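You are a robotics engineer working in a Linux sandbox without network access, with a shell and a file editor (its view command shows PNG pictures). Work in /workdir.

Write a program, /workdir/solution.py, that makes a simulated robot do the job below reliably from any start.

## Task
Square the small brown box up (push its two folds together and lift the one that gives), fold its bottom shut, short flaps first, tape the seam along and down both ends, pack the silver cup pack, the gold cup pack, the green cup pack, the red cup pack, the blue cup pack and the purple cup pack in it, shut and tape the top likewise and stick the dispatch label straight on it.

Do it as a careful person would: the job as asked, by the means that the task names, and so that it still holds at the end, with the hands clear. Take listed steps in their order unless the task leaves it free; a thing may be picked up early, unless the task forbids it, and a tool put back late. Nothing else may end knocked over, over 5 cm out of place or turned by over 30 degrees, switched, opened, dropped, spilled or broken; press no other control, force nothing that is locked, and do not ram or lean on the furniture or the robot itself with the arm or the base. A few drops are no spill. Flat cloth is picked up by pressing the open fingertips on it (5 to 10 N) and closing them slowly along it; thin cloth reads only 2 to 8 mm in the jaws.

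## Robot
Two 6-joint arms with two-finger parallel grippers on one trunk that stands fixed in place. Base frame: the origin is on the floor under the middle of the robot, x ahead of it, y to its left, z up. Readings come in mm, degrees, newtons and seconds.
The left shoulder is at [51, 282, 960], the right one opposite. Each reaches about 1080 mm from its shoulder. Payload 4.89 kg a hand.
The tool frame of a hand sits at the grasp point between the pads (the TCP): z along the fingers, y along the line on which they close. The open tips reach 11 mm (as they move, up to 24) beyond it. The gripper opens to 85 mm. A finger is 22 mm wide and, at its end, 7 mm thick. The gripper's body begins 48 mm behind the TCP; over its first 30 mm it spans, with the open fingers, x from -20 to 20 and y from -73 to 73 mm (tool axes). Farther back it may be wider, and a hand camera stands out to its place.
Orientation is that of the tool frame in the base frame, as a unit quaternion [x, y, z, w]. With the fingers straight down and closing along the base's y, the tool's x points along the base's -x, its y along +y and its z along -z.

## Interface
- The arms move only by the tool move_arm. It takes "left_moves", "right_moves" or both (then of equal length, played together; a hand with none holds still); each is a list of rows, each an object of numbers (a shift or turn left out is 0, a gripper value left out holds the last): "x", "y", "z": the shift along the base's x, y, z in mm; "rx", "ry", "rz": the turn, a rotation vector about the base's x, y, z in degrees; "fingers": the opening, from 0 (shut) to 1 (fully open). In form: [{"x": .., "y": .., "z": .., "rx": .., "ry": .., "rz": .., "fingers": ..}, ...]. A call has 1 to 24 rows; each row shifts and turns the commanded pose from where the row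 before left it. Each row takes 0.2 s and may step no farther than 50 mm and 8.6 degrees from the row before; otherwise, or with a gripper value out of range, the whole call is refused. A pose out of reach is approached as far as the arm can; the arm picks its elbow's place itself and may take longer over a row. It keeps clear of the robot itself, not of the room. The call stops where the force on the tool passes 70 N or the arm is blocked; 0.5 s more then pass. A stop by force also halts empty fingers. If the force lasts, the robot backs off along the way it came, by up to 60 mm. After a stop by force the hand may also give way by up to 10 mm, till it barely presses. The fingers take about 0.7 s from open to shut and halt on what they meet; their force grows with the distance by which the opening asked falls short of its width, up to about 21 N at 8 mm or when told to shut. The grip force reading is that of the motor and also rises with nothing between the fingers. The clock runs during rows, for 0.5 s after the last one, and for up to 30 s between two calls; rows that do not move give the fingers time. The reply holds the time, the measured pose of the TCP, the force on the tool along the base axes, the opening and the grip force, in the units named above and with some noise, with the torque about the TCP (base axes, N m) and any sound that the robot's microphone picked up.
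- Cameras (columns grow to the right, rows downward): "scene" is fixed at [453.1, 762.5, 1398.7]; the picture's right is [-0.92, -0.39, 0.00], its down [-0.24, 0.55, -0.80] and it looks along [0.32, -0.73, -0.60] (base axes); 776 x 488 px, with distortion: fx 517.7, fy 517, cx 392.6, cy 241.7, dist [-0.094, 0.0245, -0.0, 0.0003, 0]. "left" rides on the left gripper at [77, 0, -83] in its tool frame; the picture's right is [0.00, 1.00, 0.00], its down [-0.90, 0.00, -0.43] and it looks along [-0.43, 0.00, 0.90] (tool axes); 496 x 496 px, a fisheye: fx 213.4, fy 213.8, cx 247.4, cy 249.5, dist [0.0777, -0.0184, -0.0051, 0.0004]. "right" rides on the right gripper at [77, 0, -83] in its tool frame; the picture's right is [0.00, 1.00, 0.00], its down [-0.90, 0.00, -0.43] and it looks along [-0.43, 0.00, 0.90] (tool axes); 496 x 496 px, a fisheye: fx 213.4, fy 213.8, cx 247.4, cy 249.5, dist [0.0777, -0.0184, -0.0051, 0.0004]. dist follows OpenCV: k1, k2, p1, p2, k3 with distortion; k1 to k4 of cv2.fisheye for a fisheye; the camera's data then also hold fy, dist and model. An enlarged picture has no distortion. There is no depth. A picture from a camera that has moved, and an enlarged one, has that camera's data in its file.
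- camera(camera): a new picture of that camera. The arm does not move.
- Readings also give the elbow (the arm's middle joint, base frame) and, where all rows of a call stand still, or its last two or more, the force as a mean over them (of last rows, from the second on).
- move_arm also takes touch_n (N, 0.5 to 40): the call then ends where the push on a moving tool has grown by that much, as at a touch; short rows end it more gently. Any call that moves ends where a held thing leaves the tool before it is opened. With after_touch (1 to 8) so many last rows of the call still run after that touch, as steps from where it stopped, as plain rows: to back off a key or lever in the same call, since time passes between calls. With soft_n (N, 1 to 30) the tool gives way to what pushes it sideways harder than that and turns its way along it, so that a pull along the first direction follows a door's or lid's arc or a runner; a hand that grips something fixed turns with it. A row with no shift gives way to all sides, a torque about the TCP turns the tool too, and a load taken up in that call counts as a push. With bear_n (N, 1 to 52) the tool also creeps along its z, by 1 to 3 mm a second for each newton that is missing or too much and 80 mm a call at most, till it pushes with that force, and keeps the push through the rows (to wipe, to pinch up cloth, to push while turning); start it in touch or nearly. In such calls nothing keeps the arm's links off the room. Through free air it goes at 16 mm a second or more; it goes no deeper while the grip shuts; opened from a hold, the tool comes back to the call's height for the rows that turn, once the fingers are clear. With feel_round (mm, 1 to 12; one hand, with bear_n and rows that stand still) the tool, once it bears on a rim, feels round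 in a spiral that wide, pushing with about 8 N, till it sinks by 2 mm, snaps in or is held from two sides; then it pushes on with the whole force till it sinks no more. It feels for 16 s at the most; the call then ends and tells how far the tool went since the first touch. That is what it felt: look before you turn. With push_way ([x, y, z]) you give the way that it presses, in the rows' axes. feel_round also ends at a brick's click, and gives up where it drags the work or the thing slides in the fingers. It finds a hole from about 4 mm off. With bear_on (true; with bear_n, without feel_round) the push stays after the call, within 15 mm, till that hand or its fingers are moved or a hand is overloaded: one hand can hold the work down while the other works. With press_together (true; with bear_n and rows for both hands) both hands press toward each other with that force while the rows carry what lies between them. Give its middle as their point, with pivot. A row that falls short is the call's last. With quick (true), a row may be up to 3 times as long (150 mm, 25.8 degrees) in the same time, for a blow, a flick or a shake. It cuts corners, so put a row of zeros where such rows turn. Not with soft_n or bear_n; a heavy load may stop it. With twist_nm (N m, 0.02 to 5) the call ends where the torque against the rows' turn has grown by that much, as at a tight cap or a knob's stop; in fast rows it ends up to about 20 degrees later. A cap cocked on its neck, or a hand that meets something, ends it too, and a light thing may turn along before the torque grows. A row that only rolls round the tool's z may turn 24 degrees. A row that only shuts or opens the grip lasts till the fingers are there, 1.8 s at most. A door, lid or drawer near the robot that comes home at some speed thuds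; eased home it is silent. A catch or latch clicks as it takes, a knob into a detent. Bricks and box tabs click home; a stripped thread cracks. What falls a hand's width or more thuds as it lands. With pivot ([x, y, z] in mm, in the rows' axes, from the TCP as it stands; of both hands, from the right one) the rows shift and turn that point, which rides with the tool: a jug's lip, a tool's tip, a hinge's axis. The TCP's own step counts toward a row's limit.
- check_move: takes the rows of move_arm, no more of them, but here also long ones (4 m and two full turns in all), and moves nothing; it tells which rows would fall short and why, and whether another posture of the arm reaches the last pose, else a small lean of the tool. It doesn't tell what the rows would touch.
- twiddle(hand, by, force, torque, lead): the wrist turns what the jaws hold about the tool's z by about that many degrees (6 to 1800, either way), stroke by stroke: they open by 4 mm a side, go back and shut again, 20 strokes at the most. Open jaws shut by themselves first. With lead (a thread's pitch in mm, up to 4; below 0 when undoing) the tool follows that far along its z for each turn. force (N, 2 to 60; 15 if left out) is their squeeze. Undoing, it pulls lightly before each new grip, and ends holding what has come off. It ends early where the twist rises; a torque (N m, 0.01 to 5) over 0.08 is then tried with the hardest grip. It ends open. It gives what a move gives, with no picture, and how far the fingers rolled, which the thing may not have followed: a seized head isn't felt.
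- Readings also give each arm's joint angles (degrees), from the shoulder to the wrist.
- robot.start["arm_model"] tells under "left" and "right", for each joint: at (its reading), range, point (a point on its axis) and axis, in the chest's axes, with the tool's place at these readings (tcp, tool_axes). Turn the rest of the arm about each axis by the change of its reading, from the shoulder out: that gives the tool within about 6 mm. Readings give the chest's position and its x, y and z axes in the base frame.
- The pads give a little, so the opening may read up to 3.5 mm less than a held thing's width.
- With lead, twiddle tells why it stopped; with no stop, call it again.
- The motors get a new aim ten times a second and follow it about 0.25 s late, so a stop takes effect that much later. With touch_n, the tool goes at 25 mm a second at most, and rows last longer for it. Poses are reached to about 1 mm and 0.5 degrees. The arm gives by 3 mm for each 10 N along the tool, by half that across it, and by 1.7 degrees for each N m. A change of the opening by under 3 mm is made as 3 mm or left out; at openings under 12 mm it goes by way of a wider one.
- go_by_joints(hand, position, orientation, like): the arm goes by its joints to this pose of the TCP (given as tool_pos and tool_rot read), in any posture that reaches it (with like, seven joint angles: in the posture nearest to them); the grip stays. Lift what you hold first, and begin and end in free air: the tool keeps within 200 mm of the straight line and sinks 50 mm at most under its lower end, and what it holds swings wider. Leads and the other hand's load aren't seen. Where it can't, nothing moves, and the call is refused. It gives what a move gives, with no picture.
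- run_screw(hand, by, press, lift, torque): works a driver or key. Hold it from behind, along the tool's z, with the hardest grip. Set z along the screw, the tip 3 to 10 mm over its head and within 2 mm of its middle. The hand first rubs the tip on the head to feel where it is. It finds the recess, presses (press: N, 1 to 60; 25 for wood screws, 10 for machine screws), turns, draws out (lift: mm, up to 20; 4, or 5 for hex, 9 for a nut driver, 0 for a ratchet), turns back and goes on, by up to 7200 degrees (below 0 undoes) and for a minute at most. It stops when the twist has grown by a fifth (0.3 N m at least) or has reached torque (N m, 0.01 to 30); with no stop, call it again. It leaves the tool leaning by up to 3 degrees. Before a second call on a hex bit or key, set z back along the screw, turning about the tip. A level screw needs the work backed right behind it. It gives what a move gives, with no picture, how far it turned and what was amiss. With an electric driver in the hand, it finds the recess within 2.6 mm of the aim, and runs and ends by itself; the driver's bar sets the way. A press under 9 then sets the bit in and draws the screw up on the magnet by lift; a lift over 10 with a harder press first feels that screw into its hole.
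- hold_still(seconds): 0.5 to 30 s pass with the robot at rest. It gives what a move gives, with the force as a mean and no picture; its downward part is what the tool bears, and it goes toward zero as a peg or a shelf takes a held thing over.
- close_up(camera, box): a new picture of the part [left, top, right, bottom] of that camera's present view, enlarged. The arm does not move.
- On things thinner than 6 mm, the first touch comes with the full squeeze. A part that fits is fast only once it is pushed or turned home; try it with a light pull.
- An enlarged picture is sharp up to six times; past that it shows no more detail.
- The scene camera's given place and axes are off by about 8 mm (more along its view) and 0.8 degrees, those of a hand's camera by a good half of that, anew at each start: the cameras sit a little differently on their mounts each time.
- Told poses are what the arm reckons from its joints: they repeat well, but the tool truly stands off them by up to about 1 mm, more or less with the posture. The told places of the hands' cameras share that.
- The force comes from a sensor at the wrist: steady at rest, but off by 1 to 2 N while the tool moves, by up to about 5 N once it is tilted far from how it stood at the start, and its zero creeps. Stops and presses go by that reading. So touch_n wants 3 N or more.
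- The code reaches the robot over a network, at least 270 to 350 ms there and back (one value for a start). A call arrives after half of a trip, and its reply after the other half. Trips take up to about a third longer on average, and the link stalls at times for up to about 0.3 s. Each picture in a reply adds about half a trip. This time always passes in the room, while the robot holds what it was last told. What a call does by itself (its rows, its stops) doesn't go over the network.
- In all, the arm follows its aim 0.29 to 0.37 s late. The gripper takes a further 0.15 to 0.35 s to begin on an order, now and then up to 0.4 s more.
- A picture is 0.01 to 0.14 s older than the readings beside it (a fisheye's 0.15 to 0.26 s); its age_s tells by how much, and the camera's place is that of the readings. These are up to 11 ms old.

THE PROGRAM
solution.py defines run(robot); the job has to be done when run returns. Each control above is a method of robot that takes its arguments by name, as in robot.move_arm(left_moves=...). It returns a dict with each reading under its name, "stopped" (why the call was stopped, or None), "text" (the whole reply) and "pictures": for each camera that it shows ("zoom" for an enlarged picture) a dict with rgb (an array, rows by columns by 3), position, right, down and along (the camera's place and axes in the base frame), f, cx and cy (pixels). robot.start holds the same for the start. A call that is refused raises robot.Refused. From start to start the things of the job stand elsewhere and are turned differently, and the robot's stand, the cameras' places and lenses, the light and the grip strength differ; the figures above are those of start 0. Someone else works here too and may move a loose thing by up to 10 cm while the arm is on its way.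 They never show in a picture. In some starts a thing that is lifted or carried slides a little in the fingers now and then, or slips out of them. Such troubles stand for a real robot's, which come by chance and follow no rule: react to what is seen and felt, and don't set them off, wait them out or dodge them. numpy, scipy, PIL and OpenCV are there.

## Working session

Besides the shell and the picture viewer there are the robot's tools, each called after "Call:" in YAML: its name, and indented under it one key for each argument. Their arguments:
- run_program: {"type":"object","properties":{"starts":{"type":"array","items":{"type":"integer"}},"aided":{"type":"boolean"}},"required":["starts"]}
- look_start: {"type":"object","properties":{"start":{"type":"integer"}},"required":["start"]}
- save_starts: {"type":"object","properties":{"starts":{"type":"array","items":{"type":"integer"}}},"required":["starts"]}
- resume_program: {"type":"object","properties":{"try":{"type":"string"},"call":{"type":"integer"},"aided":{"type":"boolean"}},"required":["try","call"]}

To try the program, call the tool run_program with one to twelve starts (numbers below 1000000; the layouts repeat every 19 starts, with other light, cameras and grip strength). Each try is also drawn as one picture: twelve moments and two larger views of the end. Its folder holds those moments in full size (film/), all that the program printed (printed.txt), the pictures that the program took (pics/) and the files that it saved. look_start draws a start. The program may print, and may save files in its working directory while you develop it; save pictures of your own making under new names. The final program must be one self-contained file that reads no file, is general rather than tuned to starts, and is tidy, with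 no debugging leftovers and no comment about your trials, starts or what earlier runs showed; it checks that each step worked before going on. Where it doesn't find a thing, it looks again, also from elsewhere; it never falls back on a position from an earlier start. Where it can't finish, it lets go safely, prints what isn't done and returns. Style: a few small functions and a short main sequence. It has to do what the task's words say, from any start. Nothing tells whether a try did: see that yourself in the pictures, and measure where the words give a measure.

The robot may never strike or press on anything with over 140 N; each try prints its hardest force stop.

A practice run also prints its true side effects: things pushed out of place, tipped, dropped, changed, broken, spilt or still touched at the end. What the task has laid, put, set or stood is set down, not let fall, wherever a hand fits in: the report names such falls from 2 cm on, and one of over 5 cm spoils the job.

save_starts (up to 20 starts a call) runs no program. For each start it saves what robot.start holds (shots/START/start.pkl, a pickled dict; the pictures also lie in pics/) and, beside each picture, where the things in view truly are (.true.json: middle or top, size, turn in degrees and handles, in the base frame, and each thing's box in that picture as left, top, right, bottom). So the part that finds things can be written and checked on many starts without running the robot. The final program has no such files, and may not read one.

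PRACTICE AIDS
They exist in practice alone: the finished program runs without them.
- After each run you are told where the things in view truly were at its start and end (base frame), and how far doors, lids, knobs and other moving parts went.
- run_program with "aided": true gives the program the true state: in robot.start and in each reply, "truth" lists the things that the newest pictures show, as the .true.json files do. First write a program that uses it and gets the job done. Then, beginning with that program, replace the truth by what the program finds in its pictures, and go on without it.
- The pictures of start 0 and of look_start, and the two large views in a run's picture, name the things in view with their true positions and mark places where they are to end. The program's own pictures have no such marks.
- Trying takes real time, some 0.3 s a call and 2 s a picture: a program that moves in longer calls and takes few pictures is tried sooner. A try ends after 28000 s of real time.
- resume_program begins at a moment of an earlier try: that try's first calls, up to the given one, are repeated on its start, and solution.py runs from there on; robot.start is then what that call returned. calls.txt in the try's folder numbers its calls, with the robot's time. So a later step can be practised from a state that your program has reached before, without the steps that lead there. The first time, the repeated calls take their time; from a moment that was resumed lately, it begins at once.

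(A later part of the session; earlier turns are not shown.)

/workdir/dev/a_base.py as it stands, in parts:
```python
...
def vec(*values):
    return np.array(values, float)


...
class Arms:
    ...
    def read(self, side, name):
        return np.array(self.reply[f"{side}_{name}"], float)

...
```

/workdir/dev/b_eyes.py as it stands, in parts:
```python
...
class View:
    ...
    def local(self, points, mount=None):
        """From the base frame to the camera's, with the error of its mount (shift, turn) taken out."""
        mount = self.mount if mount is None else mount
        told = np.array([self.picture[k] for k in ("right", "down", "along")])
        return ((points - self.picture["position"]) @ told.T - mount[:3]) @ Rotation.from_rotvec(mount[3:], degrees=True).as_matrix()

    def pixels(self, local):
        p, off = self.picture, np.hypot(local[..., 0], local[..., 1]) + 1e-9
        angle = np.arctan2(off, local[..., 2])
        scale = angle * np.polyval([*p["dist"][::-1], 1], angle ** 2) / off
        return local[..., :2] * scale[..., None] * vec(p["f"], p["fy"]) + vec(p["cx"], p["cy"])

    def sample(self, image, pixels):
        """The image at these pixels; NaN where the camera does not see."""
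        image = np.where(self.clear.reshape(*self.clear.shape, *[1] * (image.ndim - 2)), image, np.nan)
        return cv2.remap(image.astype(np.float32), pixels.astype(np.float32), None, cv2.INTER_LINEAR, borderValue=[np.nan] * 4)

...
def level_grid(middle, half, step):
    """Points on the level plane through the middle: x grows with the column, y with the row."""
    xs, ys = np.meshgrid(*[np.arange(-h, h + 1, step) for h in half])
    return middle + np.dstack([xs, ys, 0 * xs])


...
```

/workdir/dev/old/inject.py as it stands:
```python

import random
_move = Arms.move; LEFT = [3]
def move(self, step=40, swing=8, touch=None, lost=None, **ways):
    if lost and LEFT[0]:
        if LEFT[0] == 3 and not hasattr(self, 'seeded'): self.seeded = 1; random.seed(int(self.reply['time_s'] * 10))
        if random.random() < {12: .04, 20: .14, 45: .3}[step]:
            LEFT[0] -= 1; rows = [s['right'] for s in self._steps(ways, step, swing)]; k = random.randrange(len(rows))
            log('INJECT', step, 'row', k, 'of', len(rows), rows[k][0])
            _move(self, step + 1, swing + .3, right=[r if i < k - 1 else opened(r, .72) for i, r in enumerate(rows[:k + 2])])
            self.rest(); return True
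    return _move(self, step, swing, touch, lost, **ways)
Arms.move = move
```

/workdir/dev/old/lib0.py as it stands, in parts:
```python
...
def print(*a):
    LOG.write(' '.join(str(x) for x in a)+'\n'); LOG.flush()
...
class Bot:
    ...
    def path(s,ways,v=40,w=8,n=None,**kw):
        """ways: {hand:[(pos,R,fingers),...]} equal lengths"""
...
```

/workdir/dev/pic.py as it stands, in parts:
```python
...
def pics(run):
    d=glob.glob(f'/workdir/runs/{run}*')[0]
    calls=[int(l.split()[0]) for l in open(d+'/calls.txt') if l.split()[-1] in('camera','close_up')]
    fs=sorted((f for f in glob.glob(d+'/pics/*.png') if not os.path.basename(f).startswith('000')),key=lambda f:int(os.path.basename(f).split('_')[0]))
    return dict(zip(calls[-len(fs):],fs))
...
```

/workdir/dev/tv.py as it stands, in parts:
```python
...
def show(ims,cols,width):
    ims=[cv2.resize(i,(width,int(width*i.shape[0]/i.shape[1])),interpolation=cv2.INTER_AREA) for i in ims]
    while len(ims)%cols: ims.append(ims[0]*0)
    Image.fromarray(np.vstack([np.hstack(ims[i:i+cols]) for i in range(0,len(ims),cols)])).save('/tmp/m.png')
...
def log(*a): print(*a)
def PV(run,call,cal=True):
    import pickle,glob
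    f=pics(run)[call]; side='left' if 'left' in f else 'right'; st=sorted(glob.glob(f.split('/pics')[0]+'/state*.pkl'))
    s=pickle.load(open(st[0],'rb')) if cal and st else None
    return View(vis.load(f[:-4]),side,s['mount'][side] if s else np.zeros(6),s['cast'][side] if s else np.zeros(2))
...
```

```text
truly, at the end (base frame, mm): small brown box middle [654.0, 221.0, 792.0], turned 37.0 degrees; dispatch label middle [679.0, 175.0, 845.0], turned -54.0 degrees; small brown box left top flap middle [639.0, 96.0, 839.0], turned to 89.9 degrees (shut 90.0, open 0.0); small brown box front top flap middle [681.0, 184.0, 843.0], turned to 90.2 degrees (shut 90.0, open 0.0); small brown box left wall middle [603.0, 68.0, 792.0], turned to 90.1 degrees (shut 90.0, open 0.0); small brown box back top flap middle [736.0, 110.0, 843.0], turned to 90.2 degrees (shut 90.0, open 0.0); small brown box right top flap middle [778.0, 199.0, 836.0], turned to 94.3 degrees (shut 90.0, open 0.0); small brown box back wall middle [763.0, 73.0, 792.0], turned to 89.9 degrees (shut 90.0, open 0.0); small brown box right wall middle [814.0, 226.0, 792.0], turned to 90.1 degrees (shut 90.0, open 0.0); small brown box front bottom flap middle [681.0, 184.0, 742.0], turned to 90.0 degrees (shut 90.0, open 0.0); red tape gun middle [799.0, 573.0, 769.0], turned 2.0 degrees
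truly, parts that move: small brown box left bottom flap turns from 90 (shut) to 0 (open) degrees: 0 at the start, -1.1 to 154.9 on the way, 90 at the end; small brown box front bottom flap turns from 90 (shut) to 0 (open) degrees: 0 at the start, 0 to 90.4 on the way, 90 at the end; small brown box left wall turns from 90 (shut) to 0 (open) degrees: 2 at the start, 2 to 135 on the way, 90.1 at the end; small brown box back bottom flap turns from 90 (shut) to 0 (open) degrees: 0 at the start, 0 to 90.4 on the way, 90 at the end; small brown box back wall turns from 90 (shut) to 0 (open) degrees: 178 at the start, 45 to 178 on the way, 89.9 at the end; small brown box left top flap turns from 90 (shut) to 0 (open) degrees: 0 at the start, 0 to 104.2 on the way, 89.9 at the end; small brown box front top flap turns from 90 (shut) to 0 (open) degrees: 0 at the start, -0.1 to 90.5 on the way, 90.2 at the end; small brown box right bottom flap turns from 90 (shut) to 0 (open) degrees: -0 at the start, -0.6 to 153.9 on the way, 89.7 at the end

start 74: the program ran to its end; ended at 1071 s after 521 calls; force stops 0; side effects: none; picture: runs/053_start74/film.png
truly, at the start (base frame, mm): small brown box middle [769.0, 214.0, 742.0], turned -96.0 degrees; silver cup pack middle [650.0, -120.0, 774.0], turned 17.0 degrees; small brown box inside top [725.0, 219.0, 833.0], turned -96.0 degrees; gold cup pack middle [743.0, -124.0, 774.0], turned 19.0 degrees; green cup pack middle [824.0, -280.0, 774.0], turned -86.0 degrees; red cup pack middle [644.0, -245.0, 774.0], turned 14.0 degrees; blue cup pack middle [737.0, -233.0, 774.0], turned 152.0 degrees; purple cup pack middle [838.0, -190.0, 774.0], turned 93.0 degrees; dispatch label middle [945.0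, -146.0, 815.0], turned -88.0 degrees; small brown box back bottom flap middle [653.0, 46.0, 752.0], turned to 0.0 degrees (shut 90.0, open 0.0); small brown box front bottom flap middle [673.0, 225.0, 742.0], turned to 0.0 degrees (shut 90.0, open 0.0); small brown box left bottom flap middle [682.0, 264.0, 749.0], turned to 0.0 degrees (shut 90.0, open 0.0); small brown box back wall middle [749.0, 35.0, 752.0], turned to 178.0 degrees (shut 90.0, open 0.0); small brown box left wall middle [774.0, 254.0, 749.0], turned to 2.0 degrees (shut 90.0, open 0.0); small brown box back top flap middle [845.0, 24.0, 752.0], turned to 0.0 degrees (shut 90.0, open 0.0); small brown box front top flap middle [865.0, 203.0, 742.0], turned to 0.0 degrees (shut 90.0, open 0.0)
truly, at the end (base frame, mm): small brown box middle [653.0, 219.0, 792.0], turned 38.0 degrees; dispatch label middle [682.0, 174.0, 845.0], turned -52.0 degrees; small brown box left top flap middle [641.0, 92.0, 839.0], turned to 89.9 degrees (shut 90.0, open 0.0); small brown box left wall middle [604.0, 64.0, 792.0], turned to 91.5 degrees (shut 90.0, open 0.0); small brown box front top flap middle [681.0, 183.0, 843.0], turned to 90.2 degrees (shut 90.0, open 0.0); small brown box back top flap middle [735.0, 108.0, 843.0], turned to 90.2 degrees (shut 90.0, open 0.0); small brown box right top flap middle [775.0, 200.0, 837.0], turned to 93.2 degrees (shut 90.0, open 0.0); small brown box back wall middle [763.0, 72.0, 792.0], turned to 88.5 degrees (shut 90.0, open 0.0); small brown box right wall middle [812.0, 227.0, 792.0], turned to 91.5 degrees (shut 90.0, open 0.0); red tape gun middle [817.0, 531.0, 769.0], turned 9.0 degrees
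truly, parts that move: small brown box back bottom flap turns from 90 (shut) to 0 (open) degrees: 0 at the start, 0 to 90.4 on the way, 90 at the end; small brown box front bottom flap turns from 90 (shut) to 0 (open) degrees: 0 at the start, 0 to 90.4 on the way, 90 at the end; small brown box left bottom flap turns from 90 (shut) to 0 (open) degrees: 0 at the start, -1.3 to 156 on the way, 90 at the end; small brown box back wall turns from 90 (shut) to 0 (open) degrees: 178 at the start, 45 to 178 on the way, 88.5 at the end; small brown box left wall turns from 90 (shut) to 0 (open) degrees: 2 at the start, 2 to 135 on the way, 91.5 at the end; small brown box back top flap turns from 90 (shut) to 0 (open) degrees: 0 at the start, -0.1 to 90.3 on the way, 90.2 at the end; small brown box front top flap turns from 90 (shut) to 0 (open) degrees: 0 at the start, -1 to 90.4 on the way, 90.2 at the end; small brown box left top flap turns from 90 (shut) to 0 (open) degrees: 0 at the start, 0 to 104.2 on the way, 89.9 at the end

start 75: the program ran to its end; ended at 687 s after 342 calls; force stops 0; side effects: cup pack was dropped, not set down; red cup pack was let fall 21 cm into its place; picture: runs/053_start75/film.png
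truly, at the start (base frame, mm): silver cup pack middle [610.0, -33.0, 774.0], turned -158.0 degrees; small brown box inside top [720.0, 340.0, 833.0], turned -90.0 degrees; gold cup pack middle [745.0, -45.0, 774.0], turned -90.0 degrees; green cup pack middle [847.0, -21.0, 774.0], turned 43.0 degrees; red cup pack middle [684.0, -158.0, 774.0], turned -49.0 degrees; blue cup pack middle [767.0, -121.0, 774.0], turned 76.0 degrees; purple cup pack middle [840.0, -152.0, 774.0], turned 84.0 degrees; dispatch label middle [940.0, -80.0, 815.0], turned -90.0 degrees; small brown box left bottom flap middle [673.0, 380.0, 749.0], turned to 0.0 degrees (shut 90.0, open 0.0); small brown box left wall middle [765.0, 380.0, 749.0], turned to 2.0 degrees (shut 90.0, open 0.0); small brown box front bottom flap middle [669.0, 340.0, 742.0], turned to 0.0 degrees (shut 90.0, open 0.0); red tape gun middle [789.0, 592.0, 769.0], turned -10.0 degrees; small brown box left top flap middle [857.0, 380.0, 749.0], turned to 0.0 degrees (shut 90.0, open 0.0); small brown box front top flap middle [861.0, 340.0, 742.0], turned to 0.0 degrees (shut 90.0, open 0.0); small brown box back bottom flap middle [669.0, 160.0, 752.0], turned to 0.0 degrees (shut 90.0, open 0.0)
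truly, at the end (base frame, mm): small brown box middle [710.0, 222.0, 792.0], turned 0.0 degrees; silver cup pack middle [696.0, 130.0, 778.0], turned -102.0 degrees; gold cup pack middle [723.0, 180.0, 778.0], turned -77.0 degrees; green cup pack middle [723.0, 78.0, 778.0], turned -163.0 degrees; red cup pack middle [606.0, 94.0, 773.0], turned -180.0 degrees; blue cup pack middle [767.0, -121.0, 774.0], turned 76.0 degrees; purple cup pack middle [840.0, -152.0, 774.0], turned 84.0 degrees; dispatch label middle [940.0, -80.0, 815.0], turned -90.0 degrees; small brown box back top flap middle [711.0, 39.0, 889.0], turned to 0.8 degrees (shut 90.0, open 0.0); small brown box front top flap middle [711.0, 222.0, 889.0], turned to 0.3 degrees (shut 90.0, open 0.0); small brown box left top flap middle [579.0, 129.0, 885.0], turned to 0.3 degrees (shut 90.0, open 0.0); small brown box back wall middle [711.0, 38.0, 792.0], turned to 89.7 degrees (shut 90.0, open 0.0); small brown box left wall middle [579.0, 129.0, 792.0], turned to 90.3 degrees (shut 90.0, open 0.0); small brown box right top flap middle [842.0, 131.0, 885.0], turned to 0.0 degrees (shut 90.0, open 0.0); small brown box left bottom flap middle [624.0, 129.0, 747.0], turned to 91.3 degrees (shut 90.0, open 0.0); small brown box back bottom flap middle [710.0, 84.0, 742.0], turned to 90.3 degrees (shut 90.0, open 0.0)
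truly, parts that move: small brown box left bottom flap turns from 90 (shut) to 0 (open) degrees: 0 at the start, -0.9 to 157.5 on the way, 91.3 at the end; small brown box left wall turns from 90 (shut) to 0 (open) degrees: 2 at the start, 2 to 135 on the way, 90.3 at the end; small brown box front bottom flap turns from 90 (shut) to 0 (open) degrees: 0 at the start, 0 to 90.5 on the way, 90.3 at the end; small brown box left top flap turns from 90 (shut) to 0 (open) degrees: 0 at the start, 0 to 0.3 on the way, 0.3 at the end; small brown box front top flap turns from 90 (shut) to 0 (open) degrees: 0 at the start, 0 to 0.4 on the way, 0.3 at the end; small brown box back bottom flap turns from 90 (shut) to 0 (open) degrees: 0 at the start, 0 to 90.5 on the way, 90.3 at the end; small brown box back wall turns from 90 (shut) to 0 (open) degrees: 178 at the start, 45 to 178 on the way, 89.7 at the end; small brown box back top flap turns from 90 (shut) to 0 (open) degrees: 0 at the start, 0 to 0.9 on the way, 0.8 at the end
Stopped, because the hand has no room at a fallen cup pack. Not done: pack the cup packs, fold the top shut, tape the top, stick the label on.

start 76: the program ran to its end; ended at 1349 s after 666 calls; force stops 0; side effects: cup pack was dropped, not set down; cup pack was dropped, not set down; gold cup pack was let fall 8 cm into its place; picture: runs/053_start76/film.png
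truly, at the start (base frame, mm): small brown box middle [687.0, 269.0, 742.0], turned -75.0 degrees; silver cup pack middle [686.0, -85.0, 774.0], turned 174.0 degrees; small brown box inside top [644.0, 258.0, 833.0], turned -75.0 degrees; gold cup pack middle [975.0, -240.0, 774.0], turned 172.0 degrees; green cup pack middle [842.0, -99.0, 774.0], turned -93.0 degrees; red cup pack middle [664.0, -228.0, 774.0], turned -95.0 degrees; blue cup pack middle [749.0, -203.0, 774.0], turned -81.0 degrees; purple cup pack middle [829.0, -188.0, 774.0], turned -62.0 degrees; dispatch label middle [962.0, -104.0, 815.0], turned -86.0 degrees; small brown box left bottom flap middle [588.0, 284.0, 749.0], turned to 0.0 degrees (shut 90.0, open 0.0); small brown box front bottom flap middle [594.0, 245.0, 742.0], turned to 0.0 degrees (shut 90.0, open 0.0); small brown box left wall middle [677.0, 308.0, 749.0], turned to 2.0 degrees (shut 90.0, open 0.0); small brown box back bottom flap middle [640.0, 71.0, 752.0], turned to 0.0 degrees (shut 90.0, open 0.0); small brown box back wall middle [733.0, 95.0, 752.0], turned to 178.0 degrees (shut 90.0, open 0.0); small brown box left top flap middle [767.0, 332.0, 749.0], turned to 0.0 degrees (shut 90.0, open 0.0); small brown box front top flap middle [781.0, 294.0, 742.0], turned to 0.0 degrees (shut 90.0, open 0.0)
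truly, at the end (base frame, mm): small brown box middle [711.0, 222.0, 792.0], turned 0.0 degrees; silver cup pack middle [961.0, 46.0, 765.0], turned 27.0 degrees; gold cup pack middle [803.0, -53.0, 766.0], turned -66.0 degrees; green cup pack middle [842.0, -99.0, 774.0], turned -93.0 degrees; red cup pack middle [663.0, -231.0, 774.0], turned -95.0 degrees; blue cup pack middle [749.0, -203.0, 774.0], turned -81.0 degrees; purple cup pack middle [829.0, -188.0, 774.0], turned -62.0 degrees; dispatch label middle [962.0, -104.0, 815.0], turned -86.0 degrees; small brown box back top flap middle [711.0, 40.0, 889.0], turned to 1.0 degrees (shut 90.0, open 0.0); small brown box front top flap middle [711.0, 222.0, 889.0], turned to 0.3 degrees (shut 90.0, open 0.0); small brown box left top flap middle [579.0, 131.0, 885.0], turned to 0.4 degrees (shut 90.0, open 0.0); small brown box back wall middle [711.0, 39.0, 792.0], turned to 90.2 degrees (shut 90.0, open 0.0); small brown box left wall middle [579.0, 131.0, 792.0], turned to 89.8 degrees (shut 90.0, open 0.0); small brown box right top flap middle [843.0, 130.0, 885.0], turned to -0.0 degrees (shut 90.0, open 0.0); small brown box left bottom flap middle [625.0, 131.0, 747.0], turned to 91.7 degrees (shut 90.0, open 0.0); small brown box back bottom flap middle [711.0, 84.0, 742.0], turned to 90.4 degrees (shut 90.0, open 0.0)
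truly, parts that move: small brown box left bottom flap turns from 90 (shut) to 0 (open) degrees: 0 at the start, -0.7 to 153.7 on the way, 91.7 at the end; small brown box front bottom flap turns from 90 (shut) to 0 (open) degrees: 0 at the start, 0 to 90.4 on the way, 90.3 at the end; small brown box left wall turns from 90 (shut) to 0 (open) degrees: 2 at the start, 2 to 135 on the way, 89.8 at the end; small brown box back bottom flap turns from 90 (shut) to 0 (open) degrees: 0 at the start, 0 to 90.4 on the way, 90.4 at the end; small brown box back wall turns from 90 (shut) to 0 (open) degrees: 178 at the start, 45 to 178 on the way, 90.2 at the end; small brown box left top flap turns from 90 (shut) to 0 (open) degrees: 0 at the start, 0 to 0.4 on the way, 0.4 at the end; small brown box front top flap turns from 90 (shut) to 0 (open) degrees: 0 at the start, 0 to 1.2 on the way, 0.3 at the end; small brown box right bottom flap turns from 90 (shut) to 0 (open) degrees: -0 at the start, -0.9 to 155.8 on the way, 91.9 at the end
Stopped, because cup packs are not in the box (silver, gold, green, red, blue, purple). Not done: pack the cup packs, fold the top shut, tape the top, stick the label on.
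```

```bash
cd /workdir/runs; for s in 65 66 67 68 70 71 72 75; do echo "=== $s"; sed -n '/STEP 5/,/STEP 6/p' 053_start$s/log.txt | grep "INJECT\|stray\|stock\|   way\|TROUBLE\|limit" | grep -v gripped | cut -c1-120 | tail -9; done
```

```text
=== 65
   strays [635.2 174.2 772. ] 180 True 0.57 [828.   3. 766.] 10 True 0.72
   stock ['gold', 'green'] ['blue', 'purple']
   stray [ 699. -124.  766.] 260 True 0.82
   way (260, 0, 0, 52.0) 15.0
   strays [631.2 178.2 772. ] 350 True 0.73 [829.   4. 766.] 20 True 0.73
   stock ['gold', 'green', 'blue', 'purple'] ['silver']
   stray [617.2 178.2 772. ] 0 True 0.68
   way (270, 0, 0, 68.0) -35.4
TROUBLE the hand has no room at a fallen cup pack
=== 66
INJECT 20 row 3 of 21 [833.9 -62.6 889. ]
   strays [668.4 180.5 772. ] 10 True 0.60 [875.  20. 766.] 70 True 0.68
   stock ['silver', 'gold'] ['red', 'blue', 'purple']
   stray [879.  30. 766.] 80 True 0.84
   way (260, 20, 0, 52.0) -8.1
TROUBLE the hand has no room at a fallen cup pack
=== 67
   strays [780.2  78.7 772. ] 180 True 0.53 [ 810. -181.  766.] 190 True 0.46
   stock ['silver', 'gold'] ['blue', 'purple']
   stray [785.2  69.7 772. ] 180 True 0.57
   strays [638.2 184.7 772. ] 200 True 0.60 [ 836. -124.  766.] 10 True 0.80
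   strays [638.2 184.7 772. ] 200 True 0.60 [ 809. -180.  766.] 190 True 0.43
   stock ['silver', 'gold'] ['blue', 'purple']
   stray [631.2 190.7 772. ] 0 True 0.64
   way (270, 0, 0, 68.0) -18.3
TROUBLE the hand has no room at a fallen cup pack
=== 68
   strays [663.9 190.  772. ] 0 True 0.61 [654.   2. 766.] 320 True 0.71
   stock ['silver', 'gold', 'red'] ['green']
   stray [ 781. -136.  766.] 260 True 0.7
   way (260, 0, 0, 52.0) 15.0
   strays [640.9 184.  772. ] 0 True 0.73 [666.  -6. 766.] 150 True 0.68
   stock ['silver', 'gold', 'red', 'green'] ['blue']
   stray [633.9 186.  772. ] 0 True 0.7
   way (270, 0, 0, 68.0) -16.2
TROUBLE the hand has no room at a fallen cup pack
=== 70
   strays [614.5 114.6 772. ] 270 True 0.54 [834. -80. 766.] 300 True 0.83
   stock ['silver', 'gold', 'red'] ['blue', 'purple']
INJECT 45 row 15 of 16 [623.5 130.4 830. ]
   strays [643.5 181.6 772. ] 70 True 0.86 [833. -84. 766.] 300 True 0.88
   strays [643.5 181.6 772. ] 70 True 0.86 [ 604. -198.  766.] 270 True 0.45
   stock ['silver', 'gold', 'red'] ['purple']
   stray [642.5 181.6 772. ] 70 True 0.88
   way (250, 0, 0, 52.0) -6.3
TROUBLE the hand has no room at a fallen cup pack
=== 71
   stray [632.1 190.7 772. ] 0 True 0.55
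   strays [646.1 172.7 772. ] 90 True 0.59 [ 834. -319.  766.] 90 True 0.49
   stock ['silver', 'gold'] ['red', 'blue', 'purple']
   stray [617.1 184.7 772. ] 0 True 0.54
   strays [646.1 173.7 772. ] 90 True 0.61 [ 834. -321.  766.] 90 True 0.53
   stock ['silver', 'gold'] ['red', 'blue', 'purple']
   stray [632.1 188.7 772. ] 0 True 0.61
   way (270, 0, 0, 68.0) -21.2
TROUBLE the hand has no room at a fallen cup pack
=== 72
   stray [764.4  67.1 772. ] 0 True 0.77
   way (90, 10, 0, 68.0) -0.3
   strays [769.4  65.1 772. ] 0 True 0.81 [720. -12. 766.] 150 True 0.69
   strays [698.4 165.1 772. ] 270 True 0.56 [720. -12. 766.] 150 True 0.69
   stock [] ['green', 'red', 'blue', 'purple']
   stray [764.4  63.1 772. ] 0 True 0.8
   way (90, 20, 0, 68.0) 1.6
   ! #332 move_arm 732.1 heard: thud stopped in row 19 (right hand): the force on the tool passed its limit at 70 N (the
TROUBLE stopped in row 19 (right hand): the force on the tool passed its limit at 70 N (the readings are from after the 
=== 75
INJECT 20 row 3 of 4 [742.6 -25.3 814. ]
   stock ['silver'] ['gold', 'green', 'red', 'blue', 'purple']
INJECT 45 row 9 of 16 [ 645.3   91.9 1006. ]
   strays [605.4  91.4 772. ] 90 True 0.83 [ 852. -203.  766.] 180 True 0.57
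   stock ['silver', 'gold', 'green'] ['blue', 'purple']
   stray [605.4  94.4 772. ] 90 True 0.91
   way (90, 0, 10, 52.0) -37.6
TROUBLE the hand has no room at a fallen cup pack
```

```bash
cd /workdir/runs; for s in 65 66 67 68 69 70 71 72 73 74 75 76; do echo "=== $s"; sed -n '/STEP 5/,/STEP 6/p' 053_start$s/log.txt | awk '/INJECT/{print; want=1} /strays/&&want==1{print} /stock/&&want==1{print; want=2; next} /T#/&&want==2{ if ($NF>3 ) print "      ", $2,$5,$6,$7,$8,$9; next} want==2&&!/T#/{want=0}' | cut -c1-110; done
```

```text
=== 65
INJECT 20 row 1 of 8 [741.3 -57.7 814. ]
   stock [] ['silver', 'gold', 'green', 'red', 'blue', 'purple']
INJECT 45 row 14 of 16 [694.2 127.1 865. ]
   strays [701.2  71.2 772. ] 270 True 0.83 [ 833. -321.  766.] 90 True 0.45
   stock [] ['gold', 'green', 'red', 'blue', 'purple']
       silver [703.0, 76.0, 770.0] 176.0 90
INJECT 45 row 3 of 13 [ 741.3  -57.7 1006. ]
   strays [635.2 174.2 772. ] 180 True 0.57 [ 701. -121.  766.] 260 True 0.87
   strays [635.2 174.2 772. ] 180 True 0.57 [828.   3. 766.] 10 True 0.72
   stock ['gold', 'green'] ['blue', 'purple']
       silver [700.0, -120.0, 765.0] 170.0 90
       red [833.0, 7.0, 766.0] -74.0 90
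=== 66
INJECT 20 row 3 of 21 [833.9 -62.6 889. ]
   strays [668.4 180.5 772. ] 10 True 0.60 [875.  20. 766.] 70 True 0.68
   stock ['silver', 'gold'] ['red', 'blue', 'purple']
       green [878.0, 27.0, 765.0] -15.0 90
=== 67
INJECT 12 row 1 of 2 [ 669. -139.  814.]
   stock [] ['silver', 'gold', 'green', 'red', 'blue', 'purple']
INJECT 12 row 0 of 2 [ 668.5 -139.5  804. ]
   stock [] ['silver', 'gold', 'green', 'red', 'blue', 'purple']
INJECT 45 row 2 of 16 [ 709.  -116.3  914. ]
   strays [659.2 180.7 772. ] 0 True 0.57 [ 836. -124.  766.] 10 True 0.81
   stock ['silver', 'gold'] ['red', 'blue', 'purple']
       green [841.0, -124.0, 765.0] -88.0 90
=== 68
INJECT 20 row 9 of 17 [752.6 -67.4 814. ]
   strays [640.9 187.  772. ] 190 True 0.59 [ 671. -147.  766.] 210 True 0.88
   stock ['silver', 'gold', 'red'] ['blue', 'purple']
       green [671.0, -148.0, 765.0] -65.0 90
INJECT 45 row 1 of 16 [740.5 -52.5 880.6]
   strays [636.9 183.  772. ] 0 True 0.58 [ 660. -156.  766.] 210 True 0.88
   strays [636.9 183.  772. ] 0 True 0.58 [ 765. -127.  766.] 260 True 0.75
   stock ['silver', 'gold', 'red'] ['purple']
       green [659.0, -157.0, 766.0] -57.0 90
       blue [764.0, -132.0, 766.0] 172.0 90
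INJECT 20 row 13 of 20 [740.3 -52.6 889. ]
   strays [637.9 182.  772. ] 0 True 0.62 [ 660. -156.  766.] 210 True 0.87
   strays [637.9 182.  772. ] 0 True 0.62 [653.   3. 766.] 320 True 0.69
   strays [637.9 182.  772. ] 0 True 0.62 [ 780. -133.  766.] 270 True 0.68
   stock ['silver', 'gold', 'red'] []
       green [659.0, -157.0, 766.0] -57.0 90
       blue [779.0, -138.0, 766.0] 175.0 90
       purple [664.0, -6.0, 765.0] -126.0 90
=== 69
INJECT 45 row 1 of 16 [739.2 -53.1 880.5]
   stock [] ['silver', 'gold', 'green', 'red', 'blue', 'purple']
INJECT 20 row 0 of 10 [ 846.3 -117.7  814. ]
   stock ['silver', 'gold'] ['green', 'red', 'blue', 'purple']
INJECT 20 row 1 of 8 [ 796.8 -116.   814. ]
   strays [637.4 185.4 772. ] 0 True 0.64 [ 772. -119.  766.] 170 True 0.93
   stock ['silver', 'gold'] ['red', 'blue', 'purple']
       green [772.0, -121.0, 766.0] 82.0 90
=== 70
INJECT 20 row 8 of 16 [742.5 -71.  814. ]
   strays [614.5 114.6 772. ] 270 True 0.54 [834. -80. 766.] 300 True 0.83
   stock ['silver', 'gold', 'red'] ['blue', 'purple']
       green [835.0, -84.0, 766.0] -148.0 90
INJECT 45 row 15 of 16 [623.5 130.4 830. ]
   strays [643.5 181.6 772. ] 70 True 0.86 [833. -84. 766.] 300 True 0.88
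   strays [643.5 181.6 772. ] 70 True 0.86 [ 604. -198.  766.] 270 True 0.45
   stock ['silver', 'gold', 'red'] ['purple']
       green [835.0, -84.0, 766.0] -148.0 90
       blue [643.0, 179.0, 773.0] -17.0 90
=== 71
INJECT 45 row 14 of 16 [723.6  78.8 865. ]
   strays [725.1  81.7 780. ] 0 False 1.00 [ 834. -321.  766.] 90 True 0.50
   stock ['silver', 'gold'] ['red', 'blue', 'purple']
INJECT 45 row 7 of 16 [ 771.6  -37.1 1006. ]
   strays [639.1 182.7 772. ] 0 True 0.54 [ 834. -321.  766.] 90 True 0.50
   stock ['silver', 'gold'] ['red', 'blue', 'purple']
       green [1134.0, 71.0, 768.0] -154.0 89
=== 72
INJECT 45 row 5 of 16 [ 799.4  -55.3 1006. ]
   strays [707.4 156.1 772. ] 0 True 0.61 [720.  -7. 766.] 150 True 0.64
   stock [] ['gold', 'green', 'red', 'blue', 'purple']
       silver [719.0, -9.0, 766.0] 63.0 90
INJECT 12 row 1 of 2 [721.5 -82.5 814. ]
   strays [637.4 182.1 772. ] 0 True 0.57 [718.  -9. 766.] 160 True 0.67
   stock [] ['gold', 'green', 'red', 'blue', 'purple']
       silver [719.0, -9.0, 766.0] 63.0 90
INJECT 45 row 10 of 16 [ 685.6  123.4 1010. ]
   strays [774.4  65.1 772. ] 180 True 0.85 [717. -10. 766.] 160 True 0.67
   strays [722.4 165.1 772. ] 270 True 0.60 [717. -10. 766.] 160 True 0.67
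   stock [] ['green', 'red', 'blue', 'purple']
       silver [719.0, -9.0, 766.0] 63.0 90
=== 73
INJECT 45 row 8 of 14 [ 686.8  123.9 1006. ]
   strays [694.2 105.1 780. ] 0 False 1.00 [ 855. -156.  766.] 0 True 0.53
   stock [] ['gold', 'green', 'red', 'blue', 'purple']
INJECT 45 row 13 of 14 [694.2 129.9 830. ]
   strays [693.2 131.1 780. ] 0 False 1.00 [ 866. -155.  766.] 180 True 0.51
   stock [] ['gold', 'green', 'red', 'blue', 'purple']
INJECT 20 row 0 of 6 [742.2 -52.5 814. ]
   stock ['silver'] ['gold', 'green', 'red', 'blue', 'purple']
=== 74
INJECT 45 row 4 of 16 [741.4 -54.4 979.3]
   stock ['silver', 'gold', 'green'] ['red', 'blue', 'purple']
=== 75
INJECT 20 row 3 of 4 [742.6 -25.3 814. ]
   stock ['silver'] ['gold', 'green', 'red', 'blue', 'purple']
INJECT 45 row 9 of 16 [ 645.3   91.9 1006. ]
   strays [605.4  91.4 772. ] 90 True 0.83 [ 852. -203.  766.] 180 True 0.57
   stock ['silver', 'gold', 'green'] ['blue', 'purple']
       red [606.0, 94.0, 773.0] -180.0 90
=== 76
INJECT 45 row 5 of 16 [ 739.6  -54.5 1006. ]
   strays [706.3 161.5 772. ] 180 True 0.53 [850.  -6. 766.] 130 True 0.56
   stock [] ['gold', 'green', 'red', 'blue', 'purple']
       silver [845.0, -17.0, 766.0] 41.0 90
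INJECT 20 row 28 of 29 [739.6 -54.5 889. ]
   strays [706.3 193.5 772. ] 180 True 0.56 [806. -47. 766.] 20 True 0.79
   stock [] ['gold', 'green', 'red', 'blue', 'purple']
       silver [961.0, 46.0, 765.0] 27.0 90
       gold [803.0, -53.0, 766.0] -66.0 90
```

```bash
cd /workdir/runs; sed -n '/STEP 5/,/STEP 6/p' 053_start72/log.txt | grep -v "^   cup " | cut -c1-130 | tail -32; echo; sed -n '/STEP 5/,/STEP 6/p' 053_start76/log.txt | grep "stray \|   way\|stock" | cut -c1-100 | head -12; cat ../dev/tv.py ../dev/pic.py
```

```text
     T#298 blue cup pack [701.0, -282.0, 774.0] -15.0 0
     T#298 purple cup pack [946.0, -273.0, 774.0] -161.0 0
   stray [764.4  67.1 772. ] 0 True 0.77
     T#301 silver cup pack [719.0, -9.0, 766.0] 63.0 90
     T#301 gold cup pack [762.0, 64.0, 775.0] 91.0 92
     T#301 green cup pack [901.0, -189.0, 774.0] -62.0 0
     T#301 red cup pack [683.0, -179.0, 774.0] 69.0 0
     T#301 blue cup pack [701.0, -282.0, 774.0] -15.0 0
     T#301 purple cup pack [946.0, -273.0, 774.0] -161.0 0
   way (90, 10, 0, 68.0) -0.3
   ! #304 move_arm 656.3 stopped in row 3 (right hand): the force on the tool changed by as much as was asked; the 
stray gripped, force 0.1 #306 t=659 | r e[-0.1 -0.3  0.2] F[1.8,-0.4,11.0] w63.3
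   ! #310 move_arm 674.5 stopped in row 8 (right hand): the force on the tool changed by as much as was asked; the 
   strays [769.4  65.1 772. ] 0 True 0.81 [720. -12. 766.] 150 True 0.69
   strays [698.4 165.1 772. ] 270 True 0.56 [720. -12. 766.] 150 True 0.69
   stock [] ['green', 'red', 'blue', 'purple']
     T#327 silver cup pack [719.0, -9.0, 766.0] 63.0 90
     T#327 green cup pack [901.0, -189.0, 774.0] -62.0 0
     T#327 red cup pack [683.0, -179.0, 774.0] 69.0 0
     T#327 blue cup pack [701.0, -282.0, 774.0] -15.0 0
     T#327 purple cup pack [946.0, -273.0, 774.0] -161.0 0
   stray [764.4  63.1 772. ] 0 True 0.8
     T#330 silver cup pack [719.0, -9.0, 766.0] 63.0 90
     T#330 gold cup pack [762.0, 64.0, 774.0] 91.0 91
     T#330 green cup pack [901.0, -189.0, 774.0] -62.0 0
     T#330 red cup pack [683.0, -179.0, 774.0] 69.0 0
     T#330 blue cup pack [701.0, -282.0, 774.0] -15.0 0
     T#330 purple cup pack [946.0, -273.0, 774.0] -161.0 0
   way (90, 20, 0, 68.0) 1.6
   ! #332 move_arm 732.1 heard: thud stopped in row 19 (right hand): the force on the tool passed its limit at 70 N (the readin
TROUBLE stopped in row 19 (right hand): the force on the tool passed its limit at 70 N (the readings are from after the stop); the
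     T#333 bbf=90 btf=34 fbf=90 ftf=1 rbf=90 rtf=-0 rw=90 | in [720.0, 42.0, 748.0] -1.0 | front [721.0, 134.0, 792.0] -1.0 90

   stock [] ['gold', 'green', 'red', 'blue', 'purple']
   stock [] ['gold', 'green', 'red', 'blue', 'purple']
   stray [630.3 195.5 772. ] 0 True 0.51
   stock [] ['gold', 'green', 'red', 'blue', 'purple']
   stray [714.3 159.5 772. ] 0 True 0.62
   way (270, 0, 0, 68.0) 12.9
stray gripped, force 0.0 #290 t=611 | r e[-0.2  0.1  0.2] F[-0.4,-0.4,0.3] w62.6
   stock [] ['silver', 'gold', 'green', 'red', 'blue', 'purple']
   stock [] ['gold', 'green', 'red', 'blue', 'purple']
   stock [] ['gold', 'green', 'red', 'blue', 'purple']
   stock [] ['gold', 'green', 'red', 'blue', 'purple']
   stock [] ['silver', 'gold', 'green', 'red', 'blue', 'purple']
import sys,json,time,numpy as np,cv2
from PIL import Image
import vis
exec(open('/workdir/dev/a_base.py').read()); exec(open('/workdir/dev/b_eyes.py').read())
np.set_printoptions(precision=1,suppress=True,linewidth=200)
S=(38,40,42,46,48,50,51,53)
def V(path,mount=None,cast=None):
    side='left' if path.endswith('_l') else 'right'
    return View(vis.load(path),side,np.zeros(6) if mount is None else mount[side],np.zeros(2) if cast is None else cast[side])
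def truth(s): return json.load(open(f'/workdir/runs/036_start{s}/truth.json'))
def flat_true(T):
    b=T['small brown box']; yaw=b['yaw']+180; return np.r_[(np.array(b['centre'])-90*heading(yaw))[:2],yaw]
def draw(v,solids,colour=None,reach=3,scale=2):
    im=cv2.resize(np.asarray(v.picture['rgb']),None,fx=scale,fy=scale,interpolation=cv2.INTER_CUBIC)
    for s in solids:
        B,o=v.outline(s)
        for p in v.pixels(B@s): cv2.circle(im,tuple(((p+.5)*scale-.5).round().astype(int).tolist()),1,(0,255,0),-1)
        if colour:
            for p in v.border(s,colour,reach)[1]: cv2.circle(im,tuple(((p+.5)*scale-.5).round().astype(int).tolist()),1,(255,0,255),-1)
    return im
def show(ims,cols,width):
    ims=[cv2.resize(i,(width,int(width*i.shape[0]/i.shape[1])),interpolation=cv2.INTER_AREA) for i in ims]
    while len(ims)%cols: ims.append(ims[0]*0)
    Image.fromarray(np.vstack([np.hstack(ims[i:i+cols]) for i in range(0,len(ims),cols)])).save('/tmp/m.png')
from pic import pics
def log(*a): print(*a)
def PV(run,call,cal=True):
    import pickle,glob
    f=pics(run)[call]; side='left' if 'left' in f else 'right'; st=sorted(glob.glob(f.split('/pics')[0]+'/state*.pkl'))
    s=pickle.load(open(st[0],'rb')) if cal and st else None
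    return View(vis.load(f[:-4]),side,s['mount'][side] if s else np.zeros(6),s['cast'][side] if s else np.zeros(2))
def tool_of(v):
    p=v.picture; C=np.array([p[k] for k in('right','down','along')]); T=np.array([[0,1,0],unit(vec(-.9,0,-.43)),unit(vec(-.43,0,.9))]); R=C.T@T
    return p['position']-R@vec(77,0,-83),R
#!/usr/bin/env python3
"""pic.py RUN call... -> paths of the pictures of these calls"""
import sys,glob,os
def pics(run):
    d=glob.glob(f'/workdir/runs/{run}*')[0]
    calls=[int(l.split()[0]) for l in open(d+'/calls.txt') if l.split()[-1] in('camera','close_up')]
    fs=sorted((f for f in glob.glob(d+'/pics/*.png') if not os.path.basename(f).startswith('000')),key=lambda f:int(os.path.basename(f).split('_')[0]))
    return dict(zip(calls[-len(fs):],fs))
if __name__=='__main__':
    P=pics(sys.argv[1]); print(*([P[int(c)] for c in sys.argv[2:]] or [f'{k}:{os.path.basename(v)}' for k,v in P.items()]))
```

```bash
cd /workdir/dev; cat > stocks.py <<'E'
"""CASES: every take_stock of run 053/051: (run, inside call, beside calls, packed, cups, truth)"""
from tv import *
import glob,re,pickle,os
def load(pattern):
    out=[]
    for d in sorted(glob.glob(f'/workdir/runs/{pattern}')):
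        run=os.path.basename(d); L=open(d+'/log.txt').read().split('\n'); P=sorted(pics(run)); last=None
        st=pickle.load(open(d+'/state5.pkl','rb'))
        for i,l in enumerate(L):
            if l.startswith('   stock'):
                packed,cups=[eval(x) for x in re.findall(r'\[.*?\]',l)]; T={}
                for m in L[i+1:i+8]:
                    k=re.match(r'\s+T#(\d+) (\w+) cup pack (\[.*?\]) (\S+) (\S+)',m)
                    if not k: break
                    n=int(k[1]); T[k[2]]=(vec(*eval(k[3])),float(k[4]),float(k[5]))
                j=P.index(n); sig=(str(packed),str(cups),str({c:tuple((t[0]/15).round()) for c,t in T.items()}))
                if sig!=last: out.append(dict(run=run,inside=P[j-3],beside=P[j-2:j+1],packed=packed,cups=cups,T=T,st=st))
                last=sig
    return out
def rect(v,mid,half,step=1.):
    g=level_grid(mid,half,step); return v.sample(np.asarray(v.picture['rgb']),v.pixels(v.local(g)))
def gain(im): im=np.nan_to_num(im); return np.clip(im*(170/np.percentile(im[im>0],85)),0,255).astype(np.uint8)
E
cat > /tmp/t3.py <<'E'
from stocks import *
C=load('053_*'); print(len(C))
def pick(run,k): return [c for c in C if c['run'].endswith(run)][k]
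ims=[]
for c in (pick('65',-1),pick('70',-1),pick('72',-1)): ims.append(cv2.resize(gain(rect(PV(c['run'],c['inside']),vec(710,130,772),(150,110))),(450,330)))
for c,k in ((pick('65',-1),1),(pick('72',-1),0),(pick('76',0),1),(pick('68',-1),0),(pick('76',-1),1),(pick('76',-1),2)): ims.append(cv2.resize(gain(rect(PV(c['run'],c['beside'][k]),vec(790,-90,766),(240,176))),(450,330)))
show(ims,3,450)
E
./py /tmp/t3.py
```

```text
Traceback (most recent call last):
  File "/tmp/t3.py", line 2, in <module>
    C=load('053_*'); print(len(C))
  File "/workdir/dev/stocks.py", line 16, in load
    j=P.index(n); sig=(str(packed),str(cups),str({c:tuple((t[0]/15).round()) for c,t in T.items()}))
ValueError: 239 is not in list
```

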